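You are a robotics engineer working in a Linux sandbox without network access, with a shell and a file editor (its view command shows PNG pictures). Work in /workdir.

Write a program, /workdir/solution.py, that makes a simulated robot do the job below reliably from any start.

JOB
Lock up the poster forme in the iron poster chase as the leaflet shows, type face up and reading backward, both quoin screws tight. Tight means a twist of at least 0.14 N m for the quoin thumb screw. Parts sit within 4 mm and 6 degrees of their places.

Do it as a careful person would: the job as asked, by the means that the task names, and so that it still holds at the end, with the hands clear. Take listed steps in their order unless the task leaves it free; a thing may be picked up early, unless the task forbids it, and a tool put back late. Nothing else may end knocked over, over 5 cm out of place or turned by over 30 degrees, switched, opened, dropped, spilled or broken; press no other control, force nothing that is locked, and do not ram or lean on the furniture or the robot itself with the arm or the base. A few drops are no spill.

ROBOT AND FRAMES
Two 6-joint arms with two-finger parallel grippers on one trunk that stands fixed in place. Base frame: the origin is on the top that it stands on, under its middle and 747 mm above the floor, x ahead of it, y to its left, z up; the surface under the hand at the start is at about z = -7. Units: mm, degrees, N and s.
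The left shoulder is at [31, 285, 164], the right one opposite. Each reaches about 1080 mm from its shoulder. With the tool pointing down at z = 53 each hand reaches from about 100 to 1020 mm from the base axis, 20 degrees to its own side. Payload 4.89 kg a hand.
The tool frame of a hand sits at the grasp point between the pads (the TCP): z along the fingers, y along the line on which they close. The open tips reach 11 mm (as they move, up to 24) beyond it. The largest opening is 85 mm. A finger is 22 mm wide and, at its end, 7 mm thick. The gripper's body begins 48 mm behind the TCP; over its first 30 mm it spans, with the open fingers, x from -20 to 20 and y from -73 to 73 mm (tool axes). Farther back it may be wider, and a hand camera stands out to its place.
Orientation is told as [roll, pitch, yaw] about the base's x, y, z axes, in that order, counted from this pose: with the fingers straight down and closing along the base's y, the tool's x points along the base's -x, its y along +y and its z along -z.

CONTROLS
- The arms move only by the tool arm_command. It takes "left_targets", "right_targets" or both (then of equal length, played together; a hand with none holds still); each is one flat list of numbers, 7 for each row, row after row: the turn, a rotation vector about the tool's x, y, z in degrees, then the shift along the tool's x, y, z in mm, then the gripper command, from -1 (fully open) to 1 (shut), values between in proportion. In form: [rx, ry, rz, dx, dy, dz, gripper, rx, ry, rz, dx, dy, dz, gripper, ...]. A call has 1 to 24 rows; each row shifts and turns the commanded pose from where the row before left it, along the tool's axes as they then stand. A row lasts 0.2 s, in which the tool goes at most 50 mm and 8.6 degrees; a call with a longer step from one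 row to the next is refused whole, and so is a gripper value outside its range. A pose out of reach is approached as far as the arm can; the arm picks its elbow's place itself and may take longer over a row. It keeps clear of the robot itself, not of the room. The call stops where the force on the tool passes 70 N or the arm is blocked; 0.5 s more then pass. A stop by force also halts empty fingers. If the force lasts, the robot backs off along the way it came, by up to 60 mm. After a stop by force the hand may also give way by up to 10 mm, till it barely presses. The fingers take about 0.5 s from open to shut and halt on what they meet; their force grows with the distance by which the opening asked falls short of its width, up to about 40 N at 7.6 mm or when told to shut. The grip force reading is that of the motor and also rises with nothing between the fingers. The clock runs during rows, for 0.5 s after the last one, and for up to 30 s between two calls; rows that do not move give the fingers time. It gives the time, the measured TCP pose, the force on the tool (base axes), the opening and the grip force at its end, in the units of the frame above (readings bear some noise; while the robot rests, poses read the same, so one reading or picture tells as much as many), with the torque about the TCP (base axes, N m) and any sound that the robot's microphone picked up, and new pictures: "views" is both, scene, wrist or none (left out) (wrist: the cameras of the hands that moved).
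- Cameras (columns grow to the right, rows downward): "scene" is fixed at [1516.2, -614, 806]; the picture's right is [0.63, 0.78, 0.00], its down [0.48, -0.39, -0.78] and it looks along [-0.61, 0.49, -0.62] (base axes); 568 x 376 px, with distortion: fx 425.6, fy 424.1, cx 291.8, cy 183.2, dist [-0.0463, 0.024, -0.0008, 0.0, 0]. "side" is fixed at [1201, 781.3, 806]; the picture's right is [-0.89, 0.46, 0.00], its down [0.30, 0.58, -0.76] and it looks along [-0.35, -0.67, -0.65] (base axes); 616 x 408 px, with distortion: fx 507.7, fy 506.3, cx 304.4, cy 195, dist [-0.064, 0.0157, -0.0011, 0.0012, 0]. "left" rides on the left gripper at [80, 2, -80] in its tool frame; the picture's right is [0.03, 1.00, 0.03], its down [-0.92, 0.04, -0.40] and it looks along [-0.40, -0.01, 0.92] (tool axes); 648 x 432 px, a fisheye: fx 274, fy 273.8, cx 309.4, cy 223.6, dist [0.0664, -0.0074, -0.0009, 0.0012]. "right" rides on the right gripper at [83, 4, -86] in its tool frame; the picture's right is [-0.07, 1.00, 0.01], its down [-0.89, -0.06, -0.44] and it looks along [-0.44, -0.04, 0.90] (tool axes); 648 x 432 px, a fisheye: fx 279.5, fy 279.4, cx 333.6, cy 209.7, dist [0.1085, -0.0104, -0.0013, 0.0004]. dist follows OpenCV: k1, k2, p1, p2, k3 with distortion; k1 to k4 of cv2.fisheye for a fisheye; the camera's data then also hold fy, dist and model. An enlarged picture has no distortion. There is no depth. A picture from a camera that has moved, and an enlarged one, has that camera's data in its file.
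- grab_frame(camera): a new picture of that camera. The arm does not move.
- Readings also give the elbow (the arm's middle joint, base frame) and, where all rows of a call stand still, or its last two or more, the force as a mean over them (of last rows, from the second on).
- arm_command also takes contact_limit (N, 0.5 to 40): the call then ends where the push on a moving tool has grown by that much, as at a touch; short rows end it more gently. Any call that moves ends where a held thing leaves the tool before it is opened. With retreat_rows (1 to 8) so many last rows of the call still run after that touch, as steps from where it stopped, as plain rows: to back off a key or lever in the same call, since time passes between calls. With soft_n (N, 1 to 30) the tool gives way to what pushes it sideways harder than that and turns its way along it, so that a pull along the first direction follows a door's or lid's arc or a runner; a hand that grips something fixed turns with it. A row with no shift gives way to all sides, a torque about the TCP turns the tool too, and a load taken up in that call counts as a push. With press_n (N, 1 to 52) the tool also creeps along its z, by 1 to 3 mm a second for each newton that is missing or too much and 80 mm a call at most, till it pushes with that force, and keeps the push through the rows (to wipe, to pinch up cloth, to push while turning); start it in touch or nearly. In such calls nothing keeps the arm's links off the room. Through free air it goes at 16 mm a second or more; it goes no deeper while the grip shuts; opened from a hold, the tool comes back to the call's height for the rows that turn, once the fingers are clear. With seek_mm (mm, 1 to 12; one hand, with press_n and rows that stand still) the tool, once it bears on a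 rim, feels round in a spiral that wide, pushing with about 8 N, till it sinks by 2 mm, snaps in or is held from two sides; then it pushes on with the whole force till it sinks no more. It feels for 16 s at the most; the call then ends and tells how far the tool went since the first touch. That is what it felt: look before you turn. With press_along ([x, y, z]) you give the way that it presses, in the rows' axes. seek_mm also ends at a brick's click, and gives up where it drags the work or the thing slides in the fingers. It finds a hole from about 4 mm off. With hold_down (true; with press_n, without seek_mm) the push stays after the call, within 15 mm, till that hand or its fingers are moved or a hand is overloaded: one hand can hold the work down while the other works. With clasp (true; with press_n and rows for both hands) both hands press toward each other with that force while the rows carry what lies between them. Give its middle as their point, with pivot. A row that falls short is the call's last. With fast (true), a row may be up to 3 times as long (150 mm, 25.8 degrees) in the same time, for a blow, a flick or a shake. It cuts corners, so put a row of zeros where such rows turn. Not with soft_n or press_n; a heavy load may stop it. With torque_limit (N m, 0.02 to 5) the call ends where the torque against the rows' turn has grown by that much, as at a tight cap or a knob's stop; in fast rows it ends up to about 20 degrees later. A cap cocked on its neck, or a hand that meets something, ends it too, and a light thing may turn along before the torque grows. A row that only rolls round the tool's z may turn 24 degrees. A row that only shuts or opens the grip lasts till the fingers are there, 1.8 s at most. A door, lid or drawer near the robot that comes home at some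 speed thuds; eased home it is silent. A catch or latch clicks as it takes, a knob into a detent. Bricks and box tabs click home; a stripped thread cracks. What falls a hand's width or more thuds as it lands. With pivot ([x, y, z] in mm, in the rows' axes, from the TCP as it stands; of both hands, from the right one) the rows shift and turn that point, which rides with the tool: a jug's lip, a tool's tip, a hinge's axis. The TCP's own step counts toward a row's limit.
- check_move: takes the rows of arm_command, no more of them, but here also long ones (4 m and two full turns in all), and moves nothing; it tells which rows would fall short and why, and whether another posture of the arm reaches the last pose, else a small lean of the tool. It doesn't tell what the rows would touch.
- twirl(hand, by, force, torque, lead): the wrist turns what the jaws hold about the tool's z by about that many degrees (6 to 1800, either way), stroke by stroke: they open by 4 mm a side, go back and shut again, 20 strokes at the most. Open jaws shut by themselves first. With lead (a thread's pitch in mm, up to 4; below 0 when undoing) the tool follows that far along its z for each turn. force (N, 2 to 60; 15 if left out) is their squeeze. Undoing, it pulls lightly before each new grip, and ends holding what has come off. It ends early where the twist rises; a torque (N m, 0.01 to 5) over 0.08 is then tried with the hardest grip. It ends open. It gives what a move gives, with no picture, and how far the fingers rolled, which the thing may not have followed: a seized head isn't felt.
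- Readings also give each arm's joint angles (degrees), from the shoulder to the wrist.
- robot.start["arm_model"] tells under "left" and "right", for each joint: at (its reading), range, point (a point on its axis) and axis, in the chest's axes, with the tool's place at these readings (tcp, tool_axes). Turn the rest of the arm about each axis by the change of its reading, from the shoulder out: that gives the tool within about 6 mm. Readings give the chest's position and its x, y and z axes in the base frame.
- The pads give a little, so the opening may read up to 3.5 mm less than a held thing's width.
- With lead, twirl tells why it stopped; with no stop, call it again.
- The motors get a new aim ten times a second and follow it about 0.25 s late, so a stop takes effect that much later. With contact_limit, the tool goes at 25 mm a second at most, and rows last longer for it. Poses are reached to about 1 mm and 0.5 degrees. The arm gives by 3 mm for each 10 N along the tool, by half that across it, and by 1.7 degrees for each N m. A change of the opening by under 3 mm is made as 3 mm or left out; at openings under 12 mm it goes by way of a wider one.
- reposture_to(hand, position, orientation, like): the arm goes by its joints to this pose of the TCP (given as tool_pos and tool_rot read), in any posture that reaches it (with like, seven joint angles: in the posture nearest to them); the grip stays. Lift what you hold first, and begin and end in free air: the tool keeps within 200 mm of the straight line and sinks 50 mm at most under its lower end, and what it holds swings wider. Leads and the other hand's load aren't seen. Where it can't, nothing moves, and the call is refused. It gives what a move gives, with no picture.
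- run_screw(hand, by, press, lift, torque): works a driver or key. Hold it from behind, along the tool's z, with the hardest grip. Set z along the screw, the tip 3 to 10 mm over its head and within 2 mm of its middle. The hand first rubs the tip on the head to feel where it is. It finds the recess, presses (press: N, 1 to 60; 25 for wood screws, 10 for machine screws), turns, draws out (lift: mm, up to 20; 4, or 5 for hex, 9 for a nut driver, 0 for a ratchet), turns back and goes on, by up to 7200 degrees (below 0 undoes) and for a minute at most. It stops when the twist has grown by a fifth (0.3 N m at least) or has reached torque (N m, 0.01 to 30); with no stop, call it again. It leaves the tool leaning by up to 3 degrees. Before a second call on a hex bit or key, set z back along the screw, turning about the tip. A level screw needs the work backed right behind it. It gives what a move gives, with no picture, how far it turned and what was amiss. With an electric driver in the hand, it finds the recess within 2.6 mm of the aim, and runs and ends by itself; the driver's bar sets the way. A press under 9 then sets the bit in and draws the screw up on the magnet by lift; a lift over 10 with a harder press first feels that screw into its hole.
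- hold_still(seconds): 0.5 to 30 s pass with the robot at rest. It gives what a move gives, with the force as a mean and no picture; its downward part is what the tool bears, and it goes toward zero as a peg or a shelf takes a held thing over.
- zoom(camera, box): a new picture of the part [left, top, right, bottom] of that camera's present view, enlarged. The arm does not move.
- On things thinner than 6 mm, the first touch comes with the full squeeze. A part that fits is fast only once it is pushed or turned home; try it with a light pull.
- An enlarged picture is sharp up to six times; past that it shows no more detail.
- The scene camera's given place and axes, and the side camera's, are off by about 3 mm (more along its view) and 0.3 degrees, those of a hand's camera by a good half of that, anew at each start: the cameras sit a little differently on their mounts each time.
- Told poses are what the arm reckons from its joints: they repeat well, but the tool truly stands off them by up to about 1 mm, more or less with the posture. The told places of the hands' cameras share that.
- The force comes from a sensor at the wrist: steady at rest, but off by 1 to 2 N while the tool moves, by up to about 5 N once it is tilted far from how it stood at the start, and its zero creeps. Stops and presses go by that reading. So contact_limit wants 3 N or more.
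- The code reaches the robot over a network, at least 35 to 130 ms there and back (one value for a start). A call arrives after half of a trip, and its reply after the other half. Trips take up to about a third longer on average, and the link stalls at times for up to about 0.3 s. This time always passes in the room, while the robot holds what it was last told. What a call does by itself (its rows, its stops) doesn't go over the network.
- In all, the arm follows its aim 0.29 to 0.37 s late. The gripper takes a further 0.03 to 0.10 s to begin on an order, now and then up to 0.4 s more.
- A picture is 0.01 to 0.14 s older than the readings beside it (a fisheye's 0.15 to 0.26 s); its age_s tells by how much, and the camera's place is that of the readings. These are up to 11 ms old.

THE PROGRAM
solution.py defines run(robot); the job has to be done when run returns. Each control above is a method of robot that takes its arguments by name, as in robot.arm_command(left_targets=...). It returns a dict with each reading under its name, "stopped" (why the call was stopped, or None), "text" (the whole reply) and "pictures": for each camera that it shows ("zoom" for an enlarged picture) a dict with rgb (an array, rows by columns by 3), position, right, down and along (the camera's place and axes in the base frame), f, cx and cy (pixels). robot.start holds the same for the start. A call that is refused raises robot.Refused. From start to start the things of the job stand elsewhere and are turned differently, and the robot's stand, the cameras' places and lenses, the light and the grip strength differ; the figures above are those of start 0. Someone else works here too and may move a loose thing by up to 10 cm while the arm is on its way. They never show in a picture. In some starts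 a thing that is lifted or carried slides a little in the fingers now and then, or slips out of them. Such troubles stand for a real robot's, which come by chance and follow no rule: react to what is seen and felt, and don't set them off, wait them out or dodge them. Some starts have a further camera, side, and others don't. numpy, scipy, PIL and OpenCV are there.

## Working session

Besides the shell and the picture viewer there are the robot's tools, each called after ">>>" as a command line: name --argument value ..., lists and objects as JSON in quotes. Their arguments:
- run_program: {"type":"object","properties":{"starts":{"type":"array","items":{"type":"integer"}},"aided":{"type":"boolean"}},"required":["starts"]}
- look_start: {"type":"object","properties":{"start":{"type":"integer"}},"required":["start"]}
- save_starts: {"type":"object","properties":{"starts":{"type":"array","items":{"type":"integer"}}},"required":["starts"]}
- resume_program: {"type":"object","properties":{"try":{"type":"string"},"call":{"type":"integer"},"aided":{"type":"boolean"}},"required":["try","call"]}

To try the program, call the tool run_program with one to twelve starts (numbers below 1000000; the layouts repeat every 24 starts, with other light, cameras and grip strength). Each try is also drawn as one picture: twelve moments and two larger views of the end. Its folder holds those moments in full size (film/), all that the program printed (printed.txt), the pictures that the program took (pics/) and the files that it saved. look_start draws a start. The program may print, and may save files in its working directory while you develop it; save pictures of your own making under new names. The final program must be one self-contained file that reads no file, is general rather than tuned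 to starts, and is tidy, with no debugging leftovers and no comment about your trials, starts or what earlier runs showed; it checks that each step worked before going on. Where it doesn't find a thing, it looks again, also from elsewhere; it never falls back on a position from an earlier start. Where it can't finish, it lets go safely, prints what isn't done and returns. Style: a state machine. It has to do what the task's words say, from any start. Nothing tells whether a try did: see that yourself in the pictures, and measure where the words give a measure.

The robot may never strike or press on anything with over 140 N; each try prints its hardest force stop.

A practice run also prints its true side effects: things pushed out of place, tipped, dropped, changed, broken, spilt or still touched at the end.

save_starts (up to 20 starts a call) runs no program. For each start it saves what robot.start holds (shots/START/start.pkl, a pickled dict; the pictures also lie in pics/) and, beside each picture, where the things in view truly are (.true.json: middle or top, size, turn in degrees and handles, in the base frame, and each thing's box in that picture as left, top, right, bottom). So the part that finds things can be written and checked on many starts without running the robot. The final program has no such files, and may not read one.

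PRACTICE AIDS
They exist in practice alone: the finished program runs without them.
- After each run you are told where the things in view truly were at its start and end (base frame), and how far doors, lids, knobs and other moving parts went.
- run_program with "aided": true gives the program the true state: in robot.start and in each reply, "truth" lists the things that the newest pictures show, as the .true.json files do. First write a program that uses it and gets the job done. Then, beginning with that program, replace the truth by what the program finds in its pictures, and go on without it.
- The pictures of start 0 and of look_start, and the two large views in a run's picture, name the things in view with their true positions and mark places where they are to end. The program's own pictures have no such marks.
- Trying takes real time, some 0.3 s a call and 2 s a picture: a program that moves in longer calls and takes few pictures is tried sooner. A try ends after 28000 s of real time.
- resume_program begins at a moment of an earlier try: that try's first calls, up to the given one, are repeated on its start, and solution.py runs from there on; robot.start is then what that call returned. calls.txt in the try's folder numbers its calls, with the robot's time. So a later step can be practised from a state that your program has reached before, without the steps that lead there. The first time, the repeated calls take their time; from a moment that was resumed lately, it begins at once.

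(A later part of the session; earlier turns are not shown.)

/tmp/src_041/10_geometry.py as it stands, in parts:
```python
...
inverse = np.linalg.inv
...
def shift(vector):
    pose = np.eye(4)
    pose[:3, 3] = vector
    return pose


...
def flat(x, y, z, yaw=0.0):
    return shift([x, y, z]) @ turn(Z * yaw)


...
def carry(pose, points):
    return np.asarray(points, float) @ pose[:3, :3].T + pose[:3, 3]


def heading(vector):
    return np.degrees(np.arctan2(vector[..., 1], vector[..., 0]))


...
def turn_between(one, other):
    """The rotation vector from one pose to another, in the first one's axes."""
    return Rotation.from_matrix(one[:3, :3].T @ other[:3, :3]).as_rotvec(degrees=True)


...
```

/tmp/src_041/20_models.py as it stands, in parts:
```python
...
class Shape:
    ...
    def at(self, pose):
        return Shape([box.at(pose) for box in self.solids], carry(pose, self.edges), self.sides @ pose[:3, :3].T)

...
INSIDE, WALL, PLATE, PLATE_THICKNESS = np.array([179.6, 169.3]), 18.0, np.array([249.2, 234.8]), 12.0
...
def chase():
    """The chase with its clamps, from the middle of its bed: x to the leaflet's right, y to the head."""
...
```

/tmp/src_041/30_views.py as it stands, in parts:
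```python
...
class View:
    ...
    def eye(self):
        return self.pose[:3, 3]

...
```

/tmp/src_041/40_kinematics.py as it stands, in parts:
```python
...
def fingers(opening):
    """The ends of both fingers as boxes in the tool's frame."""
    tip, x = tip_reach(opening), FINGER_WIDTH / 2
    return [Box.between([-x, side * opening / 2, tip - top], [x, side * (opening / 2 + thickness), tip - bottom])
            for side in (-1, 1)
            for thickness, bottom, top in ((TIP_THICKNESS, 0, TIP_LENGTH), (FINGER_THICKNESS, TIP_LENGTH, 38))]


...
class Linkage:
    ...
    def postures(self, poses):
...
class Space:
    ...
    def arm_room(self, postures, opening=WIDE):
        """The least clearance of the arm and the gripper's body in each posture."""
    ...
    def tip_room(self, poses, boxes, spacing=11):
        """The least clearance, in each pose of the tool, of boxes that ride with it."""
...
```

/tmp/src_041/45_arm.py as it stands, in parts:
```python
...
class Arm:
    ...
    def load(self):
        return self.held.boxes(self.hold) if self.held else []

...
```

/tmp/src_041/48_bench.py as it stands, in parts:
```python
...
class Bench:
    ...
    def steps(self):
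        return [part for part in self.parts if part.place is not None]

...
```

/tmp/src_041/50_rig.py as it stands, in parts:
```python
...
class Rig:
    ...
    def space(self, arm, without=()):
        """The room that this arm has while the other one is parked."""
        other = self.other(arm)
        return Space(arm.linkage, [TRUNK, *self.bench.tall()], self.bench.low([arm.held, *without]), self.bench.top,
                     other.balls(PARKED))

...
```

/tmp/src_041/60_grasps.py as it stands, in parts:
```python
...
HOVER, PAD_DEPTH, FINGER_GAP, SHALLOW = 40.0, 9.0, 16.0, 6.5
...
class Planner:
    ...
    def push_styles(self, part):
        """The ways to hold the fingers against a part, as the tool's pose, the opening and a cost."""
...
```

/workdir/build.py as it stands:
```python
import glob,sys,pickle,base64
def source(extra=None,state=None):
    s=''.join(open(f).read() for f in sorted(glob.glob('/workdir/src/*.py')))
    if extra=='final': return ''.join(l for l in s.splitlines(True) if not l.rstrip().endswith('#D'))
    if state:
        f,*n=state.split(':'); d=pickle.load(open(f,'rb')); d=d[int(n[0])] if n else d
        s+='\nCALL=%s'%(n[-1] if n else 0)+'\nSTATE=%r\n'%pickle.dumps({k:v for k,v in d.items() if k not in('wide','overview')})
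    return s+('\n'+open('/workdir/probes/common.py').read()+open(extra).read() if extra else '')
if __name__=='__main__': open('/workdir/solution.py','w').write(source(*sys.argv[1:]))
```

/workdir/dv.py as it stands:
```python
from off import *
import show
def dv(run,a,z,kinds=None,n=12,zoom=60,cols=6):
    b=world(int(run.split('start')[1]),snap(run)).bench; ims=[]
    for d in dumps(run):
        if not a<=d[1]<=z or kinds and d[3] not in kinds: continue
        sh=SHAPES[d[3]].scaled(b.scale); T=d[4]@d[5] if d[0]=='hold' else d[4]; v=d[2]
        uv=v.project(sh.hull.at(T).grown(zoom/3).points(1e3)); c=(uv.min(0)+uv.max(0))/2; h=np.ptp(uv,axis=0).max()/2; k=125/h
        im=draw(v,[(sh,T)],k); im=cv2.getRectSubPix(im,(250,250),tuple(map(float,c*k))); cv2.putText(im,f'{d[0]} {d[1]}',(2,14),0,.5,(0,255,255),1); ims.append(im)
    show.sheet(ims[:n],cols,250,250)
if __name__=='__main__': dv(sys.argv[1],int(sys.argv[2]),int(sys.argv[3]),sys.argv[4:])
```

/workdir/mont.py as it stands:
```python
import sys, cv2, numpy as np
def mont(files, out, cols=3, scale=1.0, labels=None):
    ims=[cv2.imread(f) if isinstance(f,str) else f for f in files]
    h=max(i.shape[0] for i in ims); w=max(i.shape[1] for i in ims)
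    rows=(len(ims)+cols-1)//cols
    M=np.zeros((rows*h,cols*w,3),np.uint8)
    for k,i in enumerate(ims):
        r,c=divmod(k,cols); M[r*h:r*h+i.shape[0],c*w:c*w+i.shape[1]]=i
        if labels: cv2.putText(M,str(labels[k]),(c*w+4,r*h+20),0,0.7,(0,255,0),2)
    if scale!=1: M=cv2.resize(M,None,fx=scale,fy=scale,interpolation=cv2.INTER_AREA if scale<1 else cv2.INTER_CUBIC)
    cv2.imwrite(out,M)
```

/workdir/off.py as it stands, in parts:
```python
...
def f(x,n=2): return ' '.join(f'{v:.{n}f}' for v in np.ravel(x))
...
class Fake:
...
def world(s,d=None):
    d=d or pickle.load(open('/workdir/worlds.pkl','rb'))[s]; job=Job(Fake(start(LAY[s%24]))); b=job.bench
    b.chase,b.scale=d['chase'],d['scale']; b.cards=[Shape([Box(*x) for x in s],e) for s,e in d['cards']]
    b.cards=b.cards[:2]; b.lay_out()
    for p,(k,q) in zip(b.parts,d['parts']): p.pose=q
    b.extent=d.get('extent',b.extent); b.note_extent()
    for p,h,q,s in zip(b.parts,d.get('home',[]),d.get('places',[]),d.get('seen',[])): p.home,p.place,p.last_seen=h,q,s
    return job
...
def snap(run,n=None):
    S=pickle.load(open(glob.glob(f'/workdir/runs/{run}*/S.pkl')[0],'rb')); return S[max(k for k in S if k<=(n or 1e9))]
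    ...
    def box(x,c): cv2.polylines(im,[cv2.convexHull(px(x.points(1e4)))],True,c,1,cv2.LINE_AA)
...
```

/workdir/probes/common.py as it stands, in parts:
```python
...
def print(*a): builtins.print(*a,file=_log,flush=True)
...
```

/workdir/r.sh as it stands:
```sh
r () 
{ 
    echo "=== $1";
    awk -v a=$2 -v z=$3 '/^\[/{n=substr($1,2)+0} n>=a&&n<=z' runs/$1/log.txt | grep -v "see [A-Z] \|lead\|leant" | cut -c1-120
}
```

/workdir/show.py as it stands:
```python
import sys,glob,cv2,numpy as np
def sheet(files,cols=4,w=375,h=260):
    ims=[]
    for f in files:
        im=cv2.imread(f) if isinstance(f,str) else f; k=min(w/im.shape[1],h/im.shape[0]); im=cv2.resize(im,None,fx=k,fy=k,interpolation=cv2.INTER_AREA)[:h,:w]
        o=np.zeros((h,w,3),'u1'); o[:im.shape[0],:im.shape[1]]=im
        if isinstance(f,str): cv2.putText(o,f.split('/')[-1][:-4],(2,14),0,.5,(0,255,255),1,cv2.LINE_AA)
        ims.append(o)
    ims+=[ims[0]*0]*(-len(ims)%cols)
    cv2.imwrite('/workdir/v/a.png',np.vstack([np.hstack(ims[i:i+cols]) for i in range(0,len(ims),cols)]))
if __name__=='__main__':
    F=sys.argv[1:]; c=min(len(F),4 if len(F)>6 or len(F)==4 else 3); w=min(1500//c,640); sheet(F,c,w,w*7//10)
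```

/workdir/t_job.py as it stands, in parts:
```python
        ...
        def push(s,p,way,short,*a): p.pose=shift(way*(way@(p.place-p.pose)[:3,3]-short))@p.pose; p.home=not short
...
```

```bash
cd /workdir && head -50 runs/042_start233/calls2.txt | cut -c1-100; ls runs/042_start233/pics | head -40 | tr '\n' ' '; cat runs/042_start233/pics/$(ls runs/042_start233/pics | grep zoom.json | head -1); head -c 600 runs/042_start233/calls.txt; cat dev.py | head -30; grep -h calibrated runs/04[12]*/log.txt | cut -c1-100
```

```text
1 right arm_command 592.6 -302.3 430.2 P -2 428 430 0 0 -2 F 0.9 -0.6 -0.3 o 85.3 
2 left arm_command 526.1 191.8 430.3 P 11 401 430 0 0 -11 F 0.0 -0.5 -0.3 o 85.3 
5 right arm_command 592.9 -302.3 429.8 P -2 429 430 0 0 -2 F 0.6 -0.2 -0.5 o 85.3 
7 left arm_command 526.3 191.8 430.0 P 11 401 430 0 0 -11 F -0.1 -0.4 0.0 o 85.3 
9 left arm_command 414.7 299.0 419.9 P -2 250 420 0 -0 0 F 0.2 0.0 0.3 o 85.3 
10 right arm_command 803.4 -92.3 197.4 P 15 753 197 -12 -2 0 F 0.4 -0.3 0.2 o 85.3 
11 right arm_command 803.4 -92.4 197.6 P 15 753 198 -12 -2 0 F 0.3 -0.5 0.1 o 85.3 
13 right arm_command 802.6 -96.9 76.5 P 15 752 76 -12 -2 -0 F 0.7 0.3 0.3 o 85.3 
14 right arm_command 802.4 -96.9 76.6 P 15 752 77 -12 -2 -0 F 0.6 0.0 0.3 o 85.3 
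16 right arm_command 745.8 -110.3 182.8 P 14 607 183 8 1 -16 F 0.5 0.3 0.0 o 85.3 
17 right arm_command 745.7 -110.2 183.0 P 14 607 183 8 1 -16 F 0.6 0.3 -0.2 o 85.3 
19 right arm_command 736.8 -117.4 355.7 P 14 630 356 -0 0 -2 F 0.6 -0.3 0.0 o 85.3 
20 right arm_command 736.8 -117.4 355.7 P 14 630 356 -0 0 -2 F 0.4 0.2 -0.2 o 85.3 
22 right arm_command 754.4 -135.0 71.9 P 12 637 72 0 -0 13 F 0.8 -0.4 0.3 o 0.0 
23 right arm_command 754.9 -135.0 52.6 P 12 638 53 0 -0 13 F 0.5 -0.1 0.8 o 0.0 
24 right arm_command 754.3 -135.2 27.9 P 12 638 28 0 -0 13 F 0.2 0.1 1.3 o 0.0 stopped in row 12 (ri
25 right arm_command 754.5 -135.1 31.0 P 12 637 31 0 -0 13 F 1.0 0.2 -0.8 o 0.0 
26 right arm_command 754.3 -135.4 27.9 P 12 637 28 0 -0 13 F 0.6 0.3 0.9 o 0.0 stopped in row 6 (rig
27 right arm_command 754.6 -134.8 77.6 P 12 638 78 0 -0 13 F 0.5 0.1 -0.1 o 0.0 
28 right arm_command 414.5 -297.2 420.9 P -2 249 421 0 -0 0 F 0.6 0.3 0.0 o 84.8 
29 left arm_command 705.9 -83.5 197.6 P 28 676 198 8 1 -163 F -0.3 0.5 0.5 o 85.3 
30 left arm_command 705.9 -83.1 197.7 P 28 675 198 8 1 -163 F -0.5 0.7 0.3 o 85.3 
32 left arm_command 762.4 -84.5 124.9 P 26 720 125 8 2 -57 F -0.5 0.1 0.3 o 85.3 
33 left arm_command 762.2 -84.6 124.8 P 26 720 125 8 2 -57 F -0.6 0.1 0.3 o 85.3 
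35 left arm_command 728.3 -89.1 246.1 P 28 696 246 8 1 -43 F -0.5 0.0 -0.2 o 85.3 
36 left arm_command 728.5 -88.8 246.0 P 28 696 246 8 1 -43 F -0.4 0.1 -0.2 o 85.3 
38 left arm_command 701.5 -125.9 92.8 P 31 730 93 0 0 123 F -0.1 0.5 0.0 o 85.3 
39 left arm_command 699.3 -128.2 83.3 P 31 732 83 -0 0 134 F -0.3 0.3 0.3 o 85.3 
40 left arm_command 699.3 -128.1 83.6 P 31 732 84 -0 0 134 F -0.4 0.5 0.5 o 85.3 
42 left arm_command 754.3 -60.0 72.0 P 25 732 72 0 0 125 F 0.1 0.4 -0.2 o 0.0 
43 left arm_command 753.8 -59.8 52.8 P 25 731 53 0 0 125 F -0.3 0.0 0.1 o 0.0 
44 left arm_command 753.9 -59.1 26.7 P 25 732 27 0 0 125 F -0.3 0.5 0.7 o 0.0 stopped in row 13 (lef
45 left arm_command 753.9 -59.2 29.8 P 25 731 30 0 0 125 F 0.0 0.3 -0.4 o 0.0 
46 left arm_command 753.5 -59.0 26.7 P 25 731 27 0 0 125 F -0.2 0.4 0.8 o 0.0 stopped in row 8 (left
47 left arm_command 753.5 -59.2 77.3 P 25 731 77 0 0 125 F -0.2 0.3 0.2 o 0.0 
48 left arm_command 803.8 281.1 332.0 P 0 645 332 -0 -0 -1 F -0.1 -0.8 -0.1 o 84.8 
49 left arm_command 803.9 280.9 331.8 P 0 646 332 -0 -0 -0 F -0.2 -0.7 -0.2 o 84.8 
51 left arm_command 414.6 298.1 418.9 P -2 249 419 0 0 0 F -0.1 -0.4 -0.3 o 84.8 
52 right arm_command 851.4 -137.0 329.6 P 10 697 330 8 1 160 F 0.2 0.0 0.1 o 84.8 
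53 right arm_command 851.4 -137.2 329.3 P 10 697 329 8 1 160 F 0.2 0.3 0.5 o 84.8 
55 right arm_command 781.0 -517.8 330.2 P -18 615 330 0 0 11 F 1.0 0.3 -0.4 o 84.8 
56 right arm_command 781.0 -517.3 330.3 P -18 615 330 0 0 12 F 1.3 0.4 -0.4 o 84.8 
58 right arm_command 510.4 -144.4 264.1 P 17 410 264 0 0 47 F 1.0 -0.5 -0.1 o 84.8 
59 right arm_command 511.6 -144.7 264.3 P 17 412 264 -0 -0 47 F 1.0 -0.4 0.0 o 84.8 
61 right arm_command 557.4 -97.2 355.3 P 21 530 355 -12 -2 21 F 0.0 -0.4 -0.6 o 84.8 
62 right arm_command 557.4 -97.3 355.2 P 21 530 355 -12 -2 21 F -0.1 -0.1 -0.3 o 84.8 
64 right arm_command 804.9 -93.4 181.8 P 15 756 182 -12 -2 -0 F 0.0 0.0 -0.1 o 84.8 
65 right arm_command 804.9 -93.5 182.2 P 15 756 182 -12 -2 -0 F -0.2 0.0 0.1 o 84.8 
67 right arm_command 751.8 -108.7 263.4 P 14 646 263 0 -0 -31 F 0.8 0.3 -0.4 o 84.8 
68 right arm_command 752.0 -108.5 263.2 P 14 647 263 0 -0 -31 F 0.5 -0.2 -0.7 o 84.8 
000_left.json 000_left.png 000_right.json 000_right.png 000_scene.json 000_scene.png 000_side.json 000_side.png 003_scene.json 003_scene.png 004_side.json 004_side.png 006_right.json 006_right.png 008_left.json 008_left.png 013_zoom.json 013_zoom.png 017_zoom.json 017_zoom.png 020_zoom.json 020_zoom.png 024_zoom.json 024_zoom.png 037_zoom.json 037_zoom.png 040_zoom.json 040_zoom.png 044_zoom.json 044_zoom.png 049_zoom.json 049_zoom.png 060_zoom.json 060_zoom.png 065_zoom.json 065_zoom.png 069_zoom.json 069_zoom.png 073_zoom.json 073_zoom.png {"position": [741.3, -106.9, 295.5], "right": [-0.2974, 0.9524, -0.067], "down": [0.9071, 0.3037, 0.2914], "along": [0.2979, 0.0259, -0.9543], "f": 508.9, "cx": 286.6, "cy": 532.2, "age_s": 0.164}1 1.2 s arm_command
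2 2.5 s arm_command
3 2.5 s grab_frame
4 2.6 s grab_frame
5 3.4 s arm_command
6 3.4 s grab_frame
7 4.3 s arm_command
8 4.3 s grab_frame
9 13.4 s arm_command
10 16.3 s arm_command
11 17.1 s arm_command
12 17.2 s zoom
13 18.7 s arm_command
14 19.5 s arm_command
15 19.6 s zoom
16 21.3 s arm_command
17 22.1 s arm_command
18 22.2 s zoom
19 24.1 s arm_command
20 25.0 s arm_command
21 25.0 s zoom
22 27.7 s arm_command
23 28.7 s arm_command
24 31.7 s arm_command
25 32.5 s arm_command
26 34.4 s arm_command
27 36.0 s arm_command
28 39.5 s arm_command
29 44.0 s arm_command
30 44.8 s aimport json,glob,pickle,numpy as np,cv2
from mont import mont
def load(png):
    c=json.load(open(png[:-4]+'.json'))
    for k in ('position','right','down','along','dist'):
        if k in c: c[k]=np.array(c[k],float)
    c['rgb']=cv2.imread(png)[...,::-1].copy(); return c
def proj(c,P):
    d=np.asarray(P,float)-c['position']; x,y,z=d@c['right'],d@c['down'],d@c['along']
    fy=c.get('fy',c['f']); k=c.get('dist')
    if c.get('model')=='fisheye':
        r=np.hypot(x,y)+1e-9; th=np.arctan2(r,z); td=th*(1+k[0]*th**2+k[1]*th**4+k[2]*th**6+k[3]*th**8); a,b=td*x/r,td*y/r
    else:
        a,b=x/z,y/z
        if k is not None:
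            r2=a*a+b*b; m=1+k[0]*r2+k[1]*r2*r2
            a,b=a*m+2*k[2]*a*b+k[3]*(r2+2*a*a), b*m+k[2]*(r2+2*b*b)+2*k[3]*a*b
    return np.stack([c['cx']+c['f']*a,c['cy']+fy*b],-1)
def ortho(c,x0,y0,z,half,res,yaw=0):
    g=np.arange(-half,half,res); A,B=np.meshgrid(g,g,indexing='ij'); t=np.radians(yaw)
    X=x0+A*np.cos(t)-B*np.sin(t); Y=y0+A*np.sin(t)+B*np.cos(t)
    uv=proj(c,np.stack([X,Y,0*X+z],-1)).astype('f4')
    return cv2.remap(c['rgb'][...,::-1].copy(),uv[...,0],uv[...,1],cv2.INTER_CUBIC)
def ray(c,uv):
    uv=np.asarray(uv,float).reshape(-1,1,2)
    K=np.array([[c['f'],0,c['cx']],[0,c.get('fy',c['f']),c['cy']],[0,0,1.]])
    if c.get('model')=='fisheye': n=cv2.fisheye.undistortPoints(uv,K,c['dist'][:4])
    else: n=cv2.undistortPoints(uv,K,c.get('dist'))
    n=n.reshape(-1,2); d=n[:,:1]*c['right']+n[:,1:]*c['down']+c['along']
    return d/np.linalg.norm(d,axis=1,keepdims=True)
calibrated 0.96 1.033 [array([0.2, 0.2, 0. ]), array([-0.2, -0.2,  0.3])]
calibrated 0.93 1.049 [array([-0., -0.,  0.]), array([0. , 0. , 0.1])]
calibrated 0.93 1.027 [array([-0.1,  0.4,  0. ]), array([ 0.1, -0.4,  0. ])]
calibrated 0.95 0.984 [array([-0.3, -0.1,  0. ]), array([0.3, 0.2, 0. ])]
calibrated 0.95 1.051 [array([-0.1, -0.1,  0. ]), array([0.1, 0.1, 0. ])]
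calibrated 0.93 0.962 [array([ 0.8, -0.5,  0. ]), array([-0.8,  0.5, -2. ])]
calibrated 0.96 0.967 [array([-0.2,  0.4,  0. ]), array([ 0.2, -0.4,  0.7])]
calibrated 0.92 0.946 [array([-0. , -0.1,  0. ]), array([0. , 0.1, 0. ])]
calibrated 0.96 0.96 [array([-0.7,  0.1,  0. ]), array([ 0.7, -0.1,  0. ])]
calibrated 0.95 0.923 [array([0.7, 0.2, 0. ]), array([-0.7, -0.2,  0. ])]
calibrated 0.96 1.063 [array([ 0.1, -0.3,  0. ]), array([-0.1,  0.3,  0.3])]
calibrated 0.95 0.971 [array([0.2, 0.1, 0. ]), array([-0.2, -0.1,  0. ])]
calibrated 0.94 1.026 [array([-0.2,  0. ,  0. ]), array([ 0.2, -0. ,  0.7])]
calibrated 0.94 0.997 [array([0. , 0.2, 0. ]), array([-0. , -0.2,  0.3])]
calibrated 0.92 0.993 [array([-0.1, -0.1,  0. ]), array([0.1, 0.1, 0. ])]
calibrated 0.95 0.956 [array([ 0. , -0.5,  0. ]), array([-0. ,  0.4, -0.8])]
calibrated 0.94 1.057 [array([ 0.4, -1. ,  0. ]), array([-0.4,  1. , -1.2])]
calibrated 0.96 0.938 [array([-0.2,  0.1,  0. ]), array([ 0.2, -0.1,  0. ])]
calibrated 0.95 0.97 [array([ 0.2, -0.4,  0. ]), array([-0.2,  0.4,  0.2])]
calibrated 0.95 0.922 [array([0.5, 0.1, 0. ]), array([-0.5, -0.1, -1.3])]
calibrated 0.95 0.945 [array([0.1, 0.1, 0. ]), array([-0.1, -0.1,  0. ])]
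calibrated 0.93 1.014 [array([0.1, 0.5, 0. ]), array([-0.1, -0.5, -1.1])]
calibrated 0.95 1.05 [array([-0.1, -0. ,  0. ]), array([0.1, 0. , 0. ])]
calibrated 0.94 0.947 [array([-0.4, -0.1,  0. ]), array([0.4, 0.1, 0. ])]
```

```bash
cd /workdir && n=$(grep -n "PUSH rule" runs/042_start230/log.txt | head -1 | cut -d: -f1); sed -n "$((n-10)),$((n+14))p" runs/042_start230/log.txt; n=$(grep -n "PUSH rule" runs/042_start230/log.txt | tail -1 | cut -d: -f1); sed -n "$((n-6)),$((n+4))p" runs/042_start230/log.txt;  source r.sh; r 042_start244 100 300; r 042_start239 440 520; r 042_start237 930 1167 | grep -v "RECOVER\|SEARCH\|PLAN" | head -70
```

```text
  lowered -0.2 off 0.1 0.3 -0.2 F -0.5 0.1 -2.4
[382] PLAN rule t 567.0
  rule right 41 9 in
  see rule 0.81 moved -0.2 -0.0 0.0 at 19.0 41.2
  grip 11.9 11.8 44.5 err -0.4 0.4 -0.2 F -1.1 -0.5 1.3 lean 0
  hold -0.1 0.3 0.3 r 0.2 0.4 0.2 0.77 0.67 0.55
  hold -0.3 0.2 0.9 r -0.2 -0.6 -0.1 0.89 0.80 0.80
  lowered -0.6 off 0.6 -0.2 -0.6 F -1.0 -1.0 -0.6
  slid 1.1 -15.9 0.6 F -0.6 0.3 -1.8
  see rule 0.75 moved 0.1 6.1 0.6 at 7.2 -15.8
[409] PUSH rule t 601.8
  pushed True open 50 18.2 18.2 F 1.5 0.4 0.5
  see rule 0.46 moved -1.3 -1.1 -0.6 at 6.1 1.2
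[419] PUSH rule t 618.6
  pushed False open 50 8.6 10.6 F -0.1 2.7 1.3
  see rule 0.80 moved 0.9 7.5 -0.1 at 7.5 0.5
[430] PUSH rule t 635.0
  pushed False open 50 10.1 12.2 F -0.2 2.8 1.1
  see rule 0.78 moved 0.2 7.6 -0.0 at 7.6 0.6
[440] PUSH rule t 648.2
  pushed False open 50 10.2 12.6 F -1.4 1.8 1.4
  see rule 0.77 moved 0.2 7.7 -0.1 at 7.7 0.6
[449] PUSH rule t 660.7
  pushed False open 50 10.2 11.9 F -0.8 2.7 1.5
  see rule 0.78 moved 0.4 7.5 -0.1 at 7.5 0.4
[1180] PUSH rule t 1773.2
  pushed False open 0 10.0 10.7 F -0.2 4.5 -1.1
  see rule 0.69 moved 0.4 2.9 -0.2 at 2.9 -0.9
[1191] PUSH rule t 1792.2
  pushed False open 0 10.4 11.7 F -0.1 5.7 0.1
  see rule 0.68 moved 0.7 2.9 -0.2 at 3.0 -1.5
[1202] PUSH rule t 1807.3
  pushed False open 0 10.5 12.0 F 0.4 5.9 -0.9
  see rule 0.73 moved -0.3 0.1 0.1 at 0.1 -1.2
[1212] PUSH beech stick t 1820.6
  pushed False open 32 2.6 4.8 F 3.3 -0.4 2.6
=== 042_start244
[103] PLAN T t 189.8
  T right 16 0 in
  grip 52.5 52.4 44.2 err 0.2 -0.1 -0.1 F 0.9 0.0 0.9 lean 0
  hold 0.1 -0.0 -0.5 r 0.1 1.2 -0.2 0.79 0.71 0.71
  hold 0.1 -0.1 0.3 r 0.0 -0.8 0.0 0.86 0.78 0.78
  lowered 0.2 off 0.2 -0.2 0.2 F 0.0 0.2 0.4
  slid 1.0 -16.1 1.0 F 0.5 0.3 -0.3
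[127] PUSH T t 224.4
  pushed True open 0 17.7 17.7 F 1.2 0.1 0.2
[137] PLAN N t 240.3
  N right 371 16 stage
  grip 52.5 52.9 45.0 err 0.2 -0.4 0.5 F -0.2 -1.2 0.3 lean 0
  hold -0.1 -0.4 -0.7 r 0.4 0.1 -0.3 0.70 0.58 0.58
  hold -0.5 -0.5 -0.2 r 0.7 -0.4 -2.5 0.49 0.42 0.45
  lowered 18.2 off -0.3 0.4 18.2 F -0.7 -1.5 -0.3
Setback: something is in the way of the letter N.
[154] RECOVER N t 262.9
  hold -2.6 -0.6 -6.5 r -0.7 -0.4 0.0 0.47 0.40 0.49
  lowered 20.4 off -0.1 0.1 20.4 F -0.4 -0.9 -0.1
Setback: something is in the way of the letter N.
[162] RECOVER N t 273.3
  hold 0.8 -0.9 1.2 r -0.6 0.5 -0.3 0.52 0.45 0.47
  lowered 14.9 off 0.0 -0.1 14.9 F 0.0 -1.4 0.3
Setback: something is in the way of the letter N.
[170] RECOVER N t 283.1
  hold 1.6 0.7 -0.3 r 0.5 -0.7 0.9 0.49 0.45 0.45
  lowered 15.3 off 0.2 -0.2 15.3 F 1.3 2.7 0.7
Setback: something is in the way of the letter N.
[178] RECOVER N t 295.3
  hold -5.0 0.6 -6.1 r -0.3 -0.4 -0.6 0.51 0.45 0.56
  lowered 22.6 off -0.3 -0.1 22.6 F 0.3 -0.4 -0.1
Setback: something is in the way of the letter N.
[186] RECOVER N t 306.9
  hold 6.5 -0.3 1.4 r 0.3 -0.3 0.3 0.24 0.22 0.24
  lowered 4.0 off 3.9 -0.2 1.1 F 0.8 0.3 -2.9
[197] PLAN N t 323.2
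  N right 403 29 stage
Setback: the letter N is not where it was.
[201] RECOVER N t 332.3
[202] SEARCH N t 334.1
  found 664 -250 8 -33 0.00
[208] PLAN N t 343.3
  N right 1336 0 stage
  grip 24.5 24.4 45.1 err 0.3 -0.0 0.5 F 0.7 -0.2 0.7 lean 0
  hold -0.6 -0.9 0.4 r -0.4 -0.0 -1.0 0.65 0.53 0.39
  hold 0.0 0.3 0.2 r -0.1 0.1 -0.3 0.66 0.55 0.55
  lowered -0.1 off 0.1 0.4 0.5 F 0.6 -0.5 0.2
[225] PLAN N t 371.8
  N right 404 29 stage
  grip 52.5 52.4 45.5 err 0.7 0.6 0.6 F 1.2 0.4 -2.3 lean 0
  hold -2.2 0.6 1.1 r 0.2 0.1 -0.0 0.76 0.69 0.69
  hold 0.9 0.8 -0.8 r 0.2 0.3 0.2 0.75 0.66 0.66
  lowered -0.1 off 0.3 0.2 -0.1 F 1.7 -0.1 -1.9
[247] PLAN N t 406.7
  N right 18 0 in
  grip 52.5 52.4 45.1 err -0.7 -0.7 0.3 F 0.3 -0.3 0.4 lean 0
  hold -0.4 0.7 0.0 r 0.3 1.2 -0.6 0.66 0.60 0.60
  hold -0.9 -0.2 -1.0 r 0.0 -0.8 -0.3 0.35 0.28 0.35
Setback: the letter N lies askew in the jaws.
[261] RECOVER N t 428.1
  hold -0.2 0.1 -1.5 r 0.1 -0.8 0.3 0.39 0.30 0.35
  lowered 13.7 off -0.2 0.5 13.7 F 1.0 0.2 0.8
Setback: something is in the way of the letter N.
[268] RECOVER N t 438.9
  hold 7.8 -1.1 5.0 r 0.1 0.3 0.1 0.34 0.26 0.38
  lowered 13.4 off 0.3 -0.1 13.4 F 0.1 0.2 0.2
Setback: something is in the way of the letter N.
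[276] RECOVER N t 449.0
  hold 7.3 -1.0 4.9 r 0.1 0.4 0.2 0.35 0.27 0.42
  lowered 8.2 off -0.1 0.1 8.2 F -0.1 0.1 0.7
[288] PLAN N t 463.4
  N right 14 0 in
  grip 52.5 52.9 44.6 err 0.3 -0.0 -0.0 F 0.1 -0.4 0.9 lean 0
  hold -0.4 -0.2 0.5 r -0.0 1.1 -0.4 0.73 0.64 0.64
  hold 0.3 0.0 -0.7 r 0.2 0.2 0.3 0.73 0.66 0.66
  lowered 0.7 off 0.9 -0.7 0.7 F 0.5 -0.2 0.6
  slid -0.8 -16.9 2.1 F 0.9 1.1 0.1
=== 042_start239
[447] SEARCH beech stick t 723.6
  see quoin 0.83 moved -1.2 -0.2 -0.1 at -91.0 -118.3
  found 990 226 1 137 1.00
[453] RAKE None t 731.1
  hold 0.2 0.0 0.0 r 0.0 -0.3 -0.1 0.96 0.88 0.88 0.61 0.82
  see screw 0.79 moved 0.2 -0.2 0.0 at 112.7 -52.1
  swept screw left side stick 57 64 err -0.1 0.2 -0.0 to 895 -9 -3
[465] SEARCH screw t 752.7
  perches 0.38 0.39 0.40 0.42 0.43 0.51
  perches 0.41 0.54 0.54 0.54 0.57 0.66
  see screw 0.89 moved 0.2 0.1 0.0 at 93.1 50.6
  see quoin 0.92 moved 0.1 0.1 0.2 at -322.0 133.0
  see quoin 0.93 moved 0.2 -0.3 0.1 at -322.2 132.7
Setback: the screw was not found.
[511] RECOVER screw t 893.8
  hold -0.6 -0.3 0.2 r -0.0 0.3 -0.0 0.94 0.85 0.78 0.62 0.74
  lowered -0.5 off -0.4 0.4 -0.5 F -2.0 0.5 0.7
[519] SEARCH screw t 920.5
  found 890 9 13 26 0.00
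=== 042_start237
  E right 53 9 in
  grip 46.1 46.1 33.6 err 0.1 -0.0 0.3 F -0.7 -0.8 1.1 lean 0
  hold -0.1 -0.3 -0.1 r -0.1 0.9 -0.1 0.74 0.68 0.67
  hold 0.0 0.2 -0.1 r 0.1 0.0 0.1 0.75 0.67 0.68
  lowered 0.7 off 0.6 -0.2 0.7 F -0.8 -0.4 1.3
  slid 0.8 -15.9 1.2 F -0.7 0.3 0.1
[957] PUSH E t 1728.4
  pushed False open 0 23.4 25.5 F 2.5 -0.1 0.7
[968] LOOSEN E t 1745.5
  dragged 0.0 11.5 -0.1 F -1.1 -1.7 5.1
Setback: the letter E is hard to take where it lies.
  found 806 23 7 84 1.00
[980] LOOSEN E t 1771.5
  dragged -0.8 11.4 -0.2 F 1.3 -1.2 5.0
Setback: the letter E is hard to take where it lies.
  found 806 34 7 84 1.00
  E right 395 6 stage
  grip 30.9 30.7 33.2 err 0.0 0.1 -0.2 F -0.1 -0.9 1.4 lean 0
  hold -0.3 -0.1 -0.1 r -0.0 0.4 0.1 0.76 0.68 0.68
  hold 0.1 -0.1 0.1 r -0.0 0.2 -0.0 0.81 0.73 0.73
  lowered 0.4 off -0.1 0.4 0.4 F -0.7 -0.3 0.9
  E right 53 9 in
  grip 46.1 46.1 33.0 err 0.4 0.2 1.0 F -1.0 -0.1 0.8 lean 0
  hold 0.7 -0.2 -0.6 r 0.1 1.1 0.1 0.77 0.69 0.69
  hold -0.8 0.3 0.1 r -0.0 -0.1 0.0 0.75 0.66 0.66
  lowered 0.8 off -0.4 -0.0 0.8 F -0.5 -0.7 1.6
  slid 0.6 -16.1 1.4 F -0.5 0.2 0.0
[1040] PUSH E t 1877.1
  pushed False open 0 23.4 25.9 F 2.1 -0.5 0.7
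[1051] LOOSEN E t 1894.0
  dragged 8.2 8.0 -0.2 F -0.9 -1.0 5.7
Setback: the letter E is hard to take where it lies.
  found 816 19 7 82 1.00
[1065] LOOSEN E t 1926.2
  dragged -0.2 11.7 -0.4 F -0.4 -1.0 5.2
Setback: the letter E is hard to take where it lies.
  found 815 31 7 82 1.00
  E right 400 6 stage
  grip 30.9 30.7 30.6 err -0.2 -0.4 -0.7 F 0.0 -0.3 1.0 lean 0
  hold -0.4 -0.6 0.3 r 0.1 0.4 0.5 0.78 0.70 0.70
  hold 0.2 -0.1 -0.9 r -0.2 0.3 -0.1 0.80 0.72 0.73
  lowered 0.9 off 0.6 0.3 0.9 F 0.0 -0.8 0.6
  E right 53 9 in
  grip 46.1 46.1 32.9 err -0.3 -0.2 -0.1 F -0.6 -0.7 0.9 lean 0
  hold 0.1 -0.2 -0.6 r 0.1 1.0 0.0 0.77 0.69 0.69
  hold -0.3 0.4 0.4 r 0.0 -0.1 0.1 0.71 0.63 0.63
  lowered 0.7 off 0.2 -0.2 0.7 F -0.6 -1.2 1.1
  slid 1.0 -15.5 1.3 F -0.5 0.2 0.1
[1124] PUSH E t 2027.2
  pushed False open 0 23.0 24.9 F 0.4 -0.6 1.1
[1134] LOOSEN E t 2043.4
  dragged -0.4 11.9 -0.3 F 0.1 -2.1 6.3
Setback: the letter E is hard to take where it lies.
  found 807 22 7 83 1.00
[1147] LOOSEN E t 2071.3
  dragged -0.0 11.3 -0.2 F 0.7 -1.1 5.2
Setback: the letter E is hard to take where it lies.
  found 806 34 7 83 1.00
[1163] LEAVE E t 2111.7
Not done: the letter E is not in its place; the letter L is not in its place; the letter A is not in its place; the lett
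```

```bash
cd /workdir && export OMP_NUM_THREADS=1 OPENBLAS_NUM_THREADS=1; python -c "
from dv import *
dv('042_start244',137,290,['N'],n=24)"; awk '$1>=146 && $1<=164' runs/042_start244/calls2.txt | cut -c1-220; cat > t.py <<'E'
from off import *
import off
src=build.source()
for run,n in (('042_start237',865),('042_start233',504)):
    job=world(int(run[9:]),snap(run,n)); b=job.bench; self=job.planner; part=b.steps[7 if n==865 else 8]; way=part.place[:3,1]
    body, offers = part.shape.solids[0].at(part.pose), []
    frame = flat(*body.pose[:2, 3], self.bench.chase[2, 3], heading(way))
    outline, heights = carry(inverse(frame), body.points(5)), (part.shape.size[2], 2 * body.half[2])
    depth, breadth, _ = np.abs(frame.T @ part.place)[:3, :3] @ body.half
    home = carry(inverse(frame), part.place[:3, 3])[0] - depth
    print(heights,'gap',carry(inverse(b.chase),body.points(1e3))[:,1].min()+b.scale*INSIDE[1]/2)
    for aside in breadth*np.array([0,-.3,.3]):
        for style, opening, cost in self.push_styles(part)[6::14]:
            pose = shift(Y * aside) @ style
            points = carry(pose, np.vstack([box.points(2) for box in fingers(opening)]))
            front, low_front = (points[points[:, 2] < height, 0].max() for height in heights)
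            back = outline[np.abs(outline[:, 1] - aside) < np.ptp(points[:, 1]) / 2 + 3, 0].min()
            poses = np.array([frame @ shift(X * (x - front - 2)) @ pose for x in np.linspace(back, home, 3)])
            arm=job.rig.arms[0]; space = self.rig.space(arm, [part])
            print(f([aside,opening,cost,points[:,2].min(),front,low_front,space.arm_room(arm.linkage.postures([*poses, shift(Z * HOVER) @ poses[0]]), 60).min(),*space.tip_room(poses, fingers(opening))],1))
    o=self.push(part,way); print(o[0].name,f(carry(inverse(frame),o[1][:3,3])),f((inverse(frame)@o[1])[:3,2]),o[2:])
E
python t.py
```

```text
146 right arm_command 928.0 -51.9 56.3 P 13 716 56 32 9 -14 F -0.8 -1.2 -1.1 o 52.9 
148 right arm_command 778.0 -125.6 68.4 P 4 565 68 22 26 -47 F -0.5 -1.5 -1.5 o 52.4 
149 right arm_command 778.1 -125.4 68.2 P 4 565 68 22 26 -47 F -0.3 -1.5 -1.2 o 52.4 
151 right arm_command 777.8 -126.8 67.9 P 4 566 68 21 26 -45 F -0.6 -1.5 -1.1 o 52.4 
152 right arm_command 779.0 -126.0 67.7 P 4 567 68 21 26 -45 F -0.9 -1.6 -1.3 o 52.4 
153 right arm_command 778.2 -126.8 67.7 P 4 568 68 20 26 -45 F -0.7 -1.1 -1.2 o 52.4 
154 right arm_command 779.1 -126.3 46.1 P 4 569 46 20 26 -45 F -0.7 -1.5 -0.3 o 52.4 stopped in row 8 (right hand): the force on the tool changed by as much as was asked; the commanded pose now lies on the row's line, as
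155 right arm_command 779.1 -126.4 86.4 P 4 569 86 20 26 -45 F -0.8 -1.9 -1.9 o 52.4 
156 right arm_command 931.7 -132.6 58.8 P 9 691 59 33 2 1 F -0.5 -0.9 -0.8 o 52.4 
157 right arm_command 931.7 -132.6 59.1 P 9 691 59 33 2 1 F -0.5 -1.1 -0.5 o 52.4 
159 right arm_command 933.1 -132.0 53.3 P 10 694 53 33 1 1 F -0.4 -1.0 -0.1 o 52.4 
160 right arm_command 932.0 -131.2 51.9 P 10 694 52 32 1 1 F 0.4 -0.8 -0.7 o 52.4 
161 right arm_command 932.7 -131.9 52.7 P 10 696 53 32 1 2 F 0.0 -1.2 -0.5 o 52.4 
162 right arm_command 933.0 -131.7 32.9 P 10 696 33 32 1 2 F -0.4 -0.9 -0.1 o 52.4 stopped in row 8 (right hand): the force on the tool changed by as much as was asked; the commanded pose now lies on the row's line, as f
163 right arm_command 932.6 -131.6 72.7 P 10 696 73 32 1 2 F 0.0 -1.0 -1.1 o 52.4 
164 right arm_command 912.8 -52.2 57.5 P 15 706 58 32 -2 6 F -0.1 -0.8 -0.6 o 52.4 
(np.float64(21.48544464005883), np.float64(18.442442355006158)) gap 21.29174628865725
0.0 0.0 10.0 2.5 12.5 12.5 -1000.0 -5.7 2.1 2.5
0.0 0.0 20.0 11.6 12.5 12.5 -1000.0 -0.2 2.4 5.2
0.0 0.0 25.0 16.0 12.5 7.0 -1000.0 1.2 5.3 5.3
0.0 32.0 11.6 2.5 28.5 28.5 -1000.0 2.5 0.8 -6.9
0.0 32.0 21.6 11.6 28.5 28.5 -1000.0 5.2 0.8 -3.2
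0.0 32.0 26.6 16.0 28.5 23.0 -1000.0 5.3 1.5 1.2
-4.6 0.0 10.0 2.5 12.5 12.5 -1000.0 -5.7 2.1 2.5
-4.6 0.0 20.0 11.6 12.5 12.5 -1000.0 -0.2 2.4 9.8
-4.6 0.0 25.0 16.0 12.5 7.0 -1000.0 1.2 6.1 9.9
-4.6 32.0 11.6 2.5 28.5 28.5 -1000.0 2.5 0.8 -6.9
-4.6 32.0 21.6 11.6 28.5 28.5 -1000.0 6.8 0.8 -3.2
-4.6 32.0 26.6 16.0 28.5 23.0 -1000.0 6.9 1.5 1.2
4.6 0.0 10.0 2.5 12.5 12.5 -40.0 -5.7 0.6 0.6
4.6 0.0 20.0 11.6 12.5 12.5 -40.1 -0.2 0.6 0.6
4.6 0.0 25.0 16.0 12.5 7.0 -1000.0 1.2 1.3 1.3
4.6 32.0 11.6 2.5 28.5 28.5 -1000.0 0.6 0.6 -6.9
4.6 32.0 21.6 11.6 28.5 28.5 -1000.0 0.6 0.6 -3.2
4.6 32.0 26.6 16.0 28.5 23.0 -1000.0 1.3 1.3 1.2
right -37.59 16.14 42.35 -0.00 -0.41 -0.91 (0, np.float64(23.019775056680174))
(np.float64(24.62473732814128), np.float64(21.137114278504892)) gap 22.0329268347151
0.0 0.0 10.0 2.5 12.5 12.5 27.6 -4.9 2.5 2.5
0.0 0.0 20.0 13.7 12.5 12.5 38.0 0.6 5.3 6.5
0.0 0.0 25.0 18.1 12.5 7.0 42.2 1.3 7.7 6.5
0.0 32.0 11.6 2.5 28.5 28.5 27.0 2.5 -4.7 -7.0
0.0 32.0 21.6 13.7 28.5 28.5 37.4 5.4 -3.2 -3.2
0.0 32.0 26.6 18.1 28.5 23.0 41.6 5.5 1.2 1.2
-5.1 0.0 10.0 2.5 12.5 12.5 27.7 -4.9 2.5 2.5
-5.1 0.0 20.0 13.7 12.5 12.5 38.2 0.6 5.3 11.6
-5.1 0.0 25.0 18.1 12.5 7.0 42.3 1.3 7.7 11.6
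-5.1 32.0 11.6 2.5 28.5 28.5 29.3 2.5 -4.7 -7.0
-5.1 32.0 21.6 13.7 28.5 28.5 39.3 5.4 -3.2 -3.2
-5.1 32.0 26.6 18.1 28.5 23.0 43.3 5.5 1.2 1.2
5.1 0.0 10.0 2.5 12.5 12.5 25.8 -5.0 2.5 1.5
5.1 0.0 20.0 13.7 12.5 12.5 36.6 0.5 5.3 1.5
5.1 0.0 25.0 18.1 12.5 7.0 40.9 1.3 7.7 1.5
5.1 32.0 11.6 2.5 28.5 28.5 25.2 2.5 -4.7 -7.0
5.1 32.0 21.6 13.7 28.5 28.5 36.0 5.4 -3.2 -3.2
5.1 32.0 26.6 18.1 28.5 23.0 40.3 5.6 1.2 1.2
right -41.01 0.00 42.11 -0.00 -0.00 -1.00 (0, np.float64(27.673266611128227))
```

View /workdir/v/a.png

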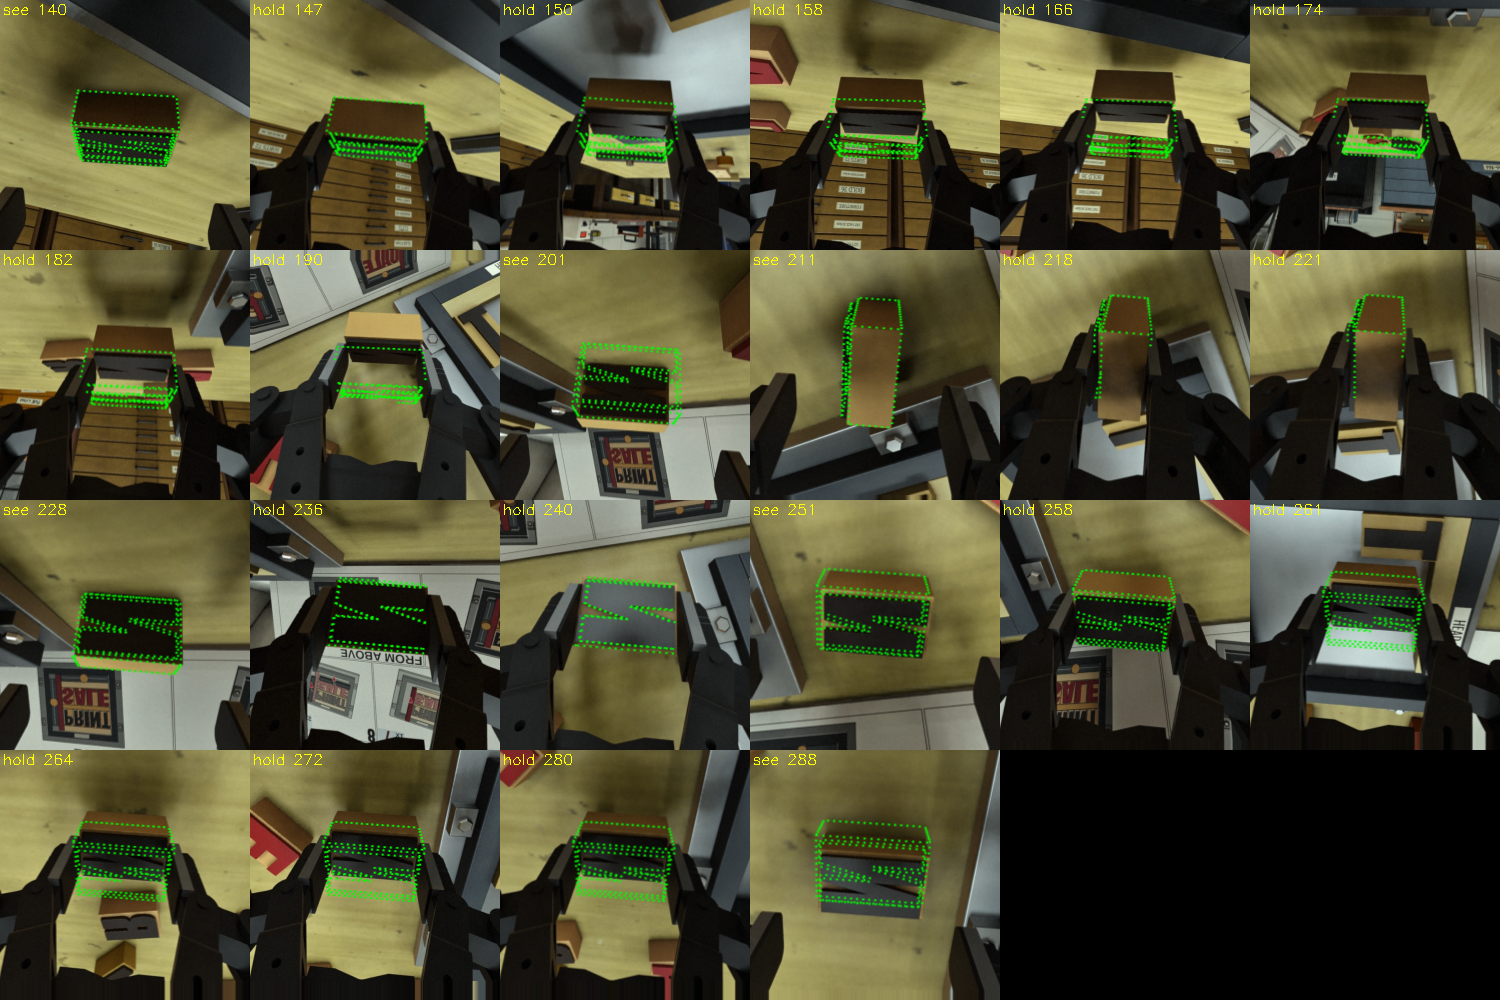

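```bash
cd /workdir && export OMP_NUM_THREADS=1 OPENBLAS_NUM_THREADS=1; cat > t_cal2.py <<'E'
from off import *
for g in sorted(sum((glob.glob(f'runs/{a}*') for a in sys.argv[1:]),[])):
    S=pickle.load(open(g+'/S.pkl','rb')); n0=min(S); d=S[n0]; C=[l.split() for l in open(g+'/calls2.txt') if l[0].isdigit()]; out=[]
    for k,a in enumerate(('right','left')):
        r=[float(c[12])+float(c[7])*(1 if k else -1) for c,e in zip(C,C[1:]) if c[1]==a and int(e[0])==int(c[0])+2 and 8<int(c[0])<n0][-4:]
        c=d['arms'][k][0]; out.append(f'{abs(np.exp(1j*np.radians(r)).mean()):.2f} t {f(carry(c,[82,3,-83])-[82,3,-83],1)} r {f(turn_between(np.eye(4),c),1)}'.ljust(46))
    print(g[5:],*out)
E
python t_cal2.py 041 042; cat src/32_search.py | sed -n 1,40p
```

```text
041_start216 0.55 t -0.8 2.5 -0.6 r 0.0 0.1 -0.1            0.27 t 0.3 1.2 0.8 r 0.0 0.0 0.1              
041_start217 0.99 t 0.7 -0.2 -2.6 r -0.2 0.1 -0.1           0.30 t -0.7 1.1 1.0 r 0.0 -0.0 -0.1           
041_start218 0.55 t -1.9 -1.8 -0.7 r -0.1 0.3 -0.2          0.27 t -0.8 0.8 -1.9 r -0.1 0.1 -0.1          
041_start219 0.56 t -3.1 -2.1 3.6 r 0.0 -0.0 -0.0           0.26 t 2.1 -2.0 -1.9 r -0.3 0.0 -0.2          
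041_start220 0.24 t -0.9 -2.7 0.1 r 0.1 0.1 -0.0            0.30 t 0.8 0.5 -6.3 r 0.0 0.1 -0.0            
041_start221 0.55 t -3.4 -1.0 2.8 r -0.0 0.1 -0.1           0.60 t -1.3 0.6 -0.7 r 0.1 -0.3 0.3           
041_start222 0.25 t -2.3 -0.7 2.1 r 0.0 0.1 0.0             0.25 t -0.2 1.1 0.0 r -0.1 -0.4 0.1           
041_start223 0.60 t -0.8 -1.9 -0.3 r 0.1 -0.1 0.0           0.30 t -1.1 0.6 -1.3 r 0.0 0.0 -0.2           
041_start224 0.55 t 1.7 -0.1 0.1 r 0.2 0.0 -0.1             0.25 t -1.8 0.6 2.6 r 0.1 0.0 -0.1            
041_start225 0.99 t -2.8 -0.5 1.0 r 0.1 -0.0 -0.1           0.22 t -1.7 1.2 -0.9 r -0.1 0.1 0.0           
041_start226 0.25 t -3.9 -0.3 0.4 r -0.0 -0.1 0.0           0.60 t 1.5 0.4 -2.9 r -0.1 -0.2 0.2           
041_start227 0.56 t -1.4 -2.0 2.5 r -0.2 0.0 0.0            0.27 t 0.4 0.8 -0.6 r 0.1 0.1 -0.3            
042_start228 0.55 t -1.7 -2.0 1.3 r -0.1 0.1 -0.0           0.60 t 1.5 -0.1 -1.7 r 0.1 -0.2 -0.2          
042_start229 0.55 t 2.7 1.4 -4.2 r 0.1 -0.1 0.0             0.25 t 0.2 1.0 -3.8 r -0.1 0.0 -0.0           
042_start230 0.56 t 0.3 0.9 -3.1 r 0.1 0.2 0.0              0.25 t -1.3 1.0 -0.9 r -0.2 0.1 -0.1          
042_start232 0.55 t -1.0 -1.5 -2.5 r 0.2 -0.0 -0.1          0.55 t 0.3 1.2 -1.0 r -0.0 0.1 0.2            
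042_start233 0.99 t 0.8 -3.4 -2.5 r 0.2 0.1 -0.0            0.31 t -0.7 0.4 -1.8 r -0.0 -0.1 -0.1         
042_start234 0.56 t -1.1 -1.4 -1.9 r -0.2 0.1 -0.2          0.25 t 1.3 0.1 -0.7 r -0.2 0.0 -0.1           
042_start236 0.55 t 0.7 -0.7 -2.0 r -0.0 -0.1 -0.1          0.55 t -2.9 -1.4 -1.2 r -0.3 0.1 -0.2         
042_start237 0.27 t -0.6 -2.2 -1.8 r -0.0 -0.0 -0.1         0.55 t 0.5 -0.3 -1.9 r -0.1 -0.1 -0.0         
042_start238 0.60 t -2.6 0.2 2.6 r 0.1 0.2 0.1              0.26 t -2.3 0.3 0.7 r 0.0 0.1 -0.1            
042_start239 0.55 t -0.5 -1.0 -1.0 r 0.0 0.1 0.1            0.61 t 2.4 -2.6 -3.0 r -0.2 0.2 0.1           
042_start244 0.25 t -1.7 -0.3 -0.8 r 0.1 0.1 -0.2           0.30 t -1.5 -1.3 -2.2 r 0.1 0.0 0.1           
042_start247 0.60 t -2.3 -0.8 -0.7 r -0.0 -0.1 0.0          0.27 t 0.6 0.4 -3.4 r 0.2 -0.1 -0.1           
def fit(views, shape, pose, spans, screens=(), **spreads):
    """Move the shape onto its edges in the views.

    `spans` tells how far to search for each of x, y, z, rx, ry, rz (the
    shape's own axes) and scale; those named as `spreads` only follow along.
    Returns the pose, the scale and the share of the edges in sight that the
    pictures bear out, which is 0 if too few are in sight.
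    """
    solids = [box.at(pose) for box in shape.solids]
    points, facings = carry(pose, shape.points), shape.facings @ pose[:3, :3].T
    seen = [view.sees(points, [*solids, *screens]) & ((facings * (view.eye - points)).sum(1) >= 0) for view in views]
    if np.sum(seen) < 30:
        return pose, 1.0, 0.0

    def placed(numbers):
        named = dict(zip([*spans, *spreads], numbers))
        x, y, z, rx, ry, rz, scale = (named.get(key, 0.0) for key in ("x", "y", "z", "rx", "ry", "rz", "scale"))
        return pose @ shift([x, y, z]) @ turn([rx, ry, rz]), 1 + scale

    def trace(numbers):
        moved, scale = placed(numbers)
        return [carry(moved, scale * shape.points[mask]) for mask in seen]

    tangents = [shape.tangents[mask] @ pose[:3, :3].T for mask in seen]
    numbers, support = align(views, trace, tangents, list(spans.values()), spreads.values())
    return *placed(numbers), support.sum() / (len(support) + 10)


class Chart:
    """The edges that some views show in a patch of the room, as seen from above."""
    BINS = 12

    def __init__(self, views, low, high, step):
        self.views, self.low, self.step = views, np.array(low[:2], float), step
        self.cells = ((np.array(high[:2]) - self.low) // step).astype(int)
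        self.levels = {}

    def points(self, z, split=1):
        grid = lattice(*[np.arange(split * count) / split for count in self.cells])
        return np.insert(self.low + self.step * grid, 2, z, -1)
```

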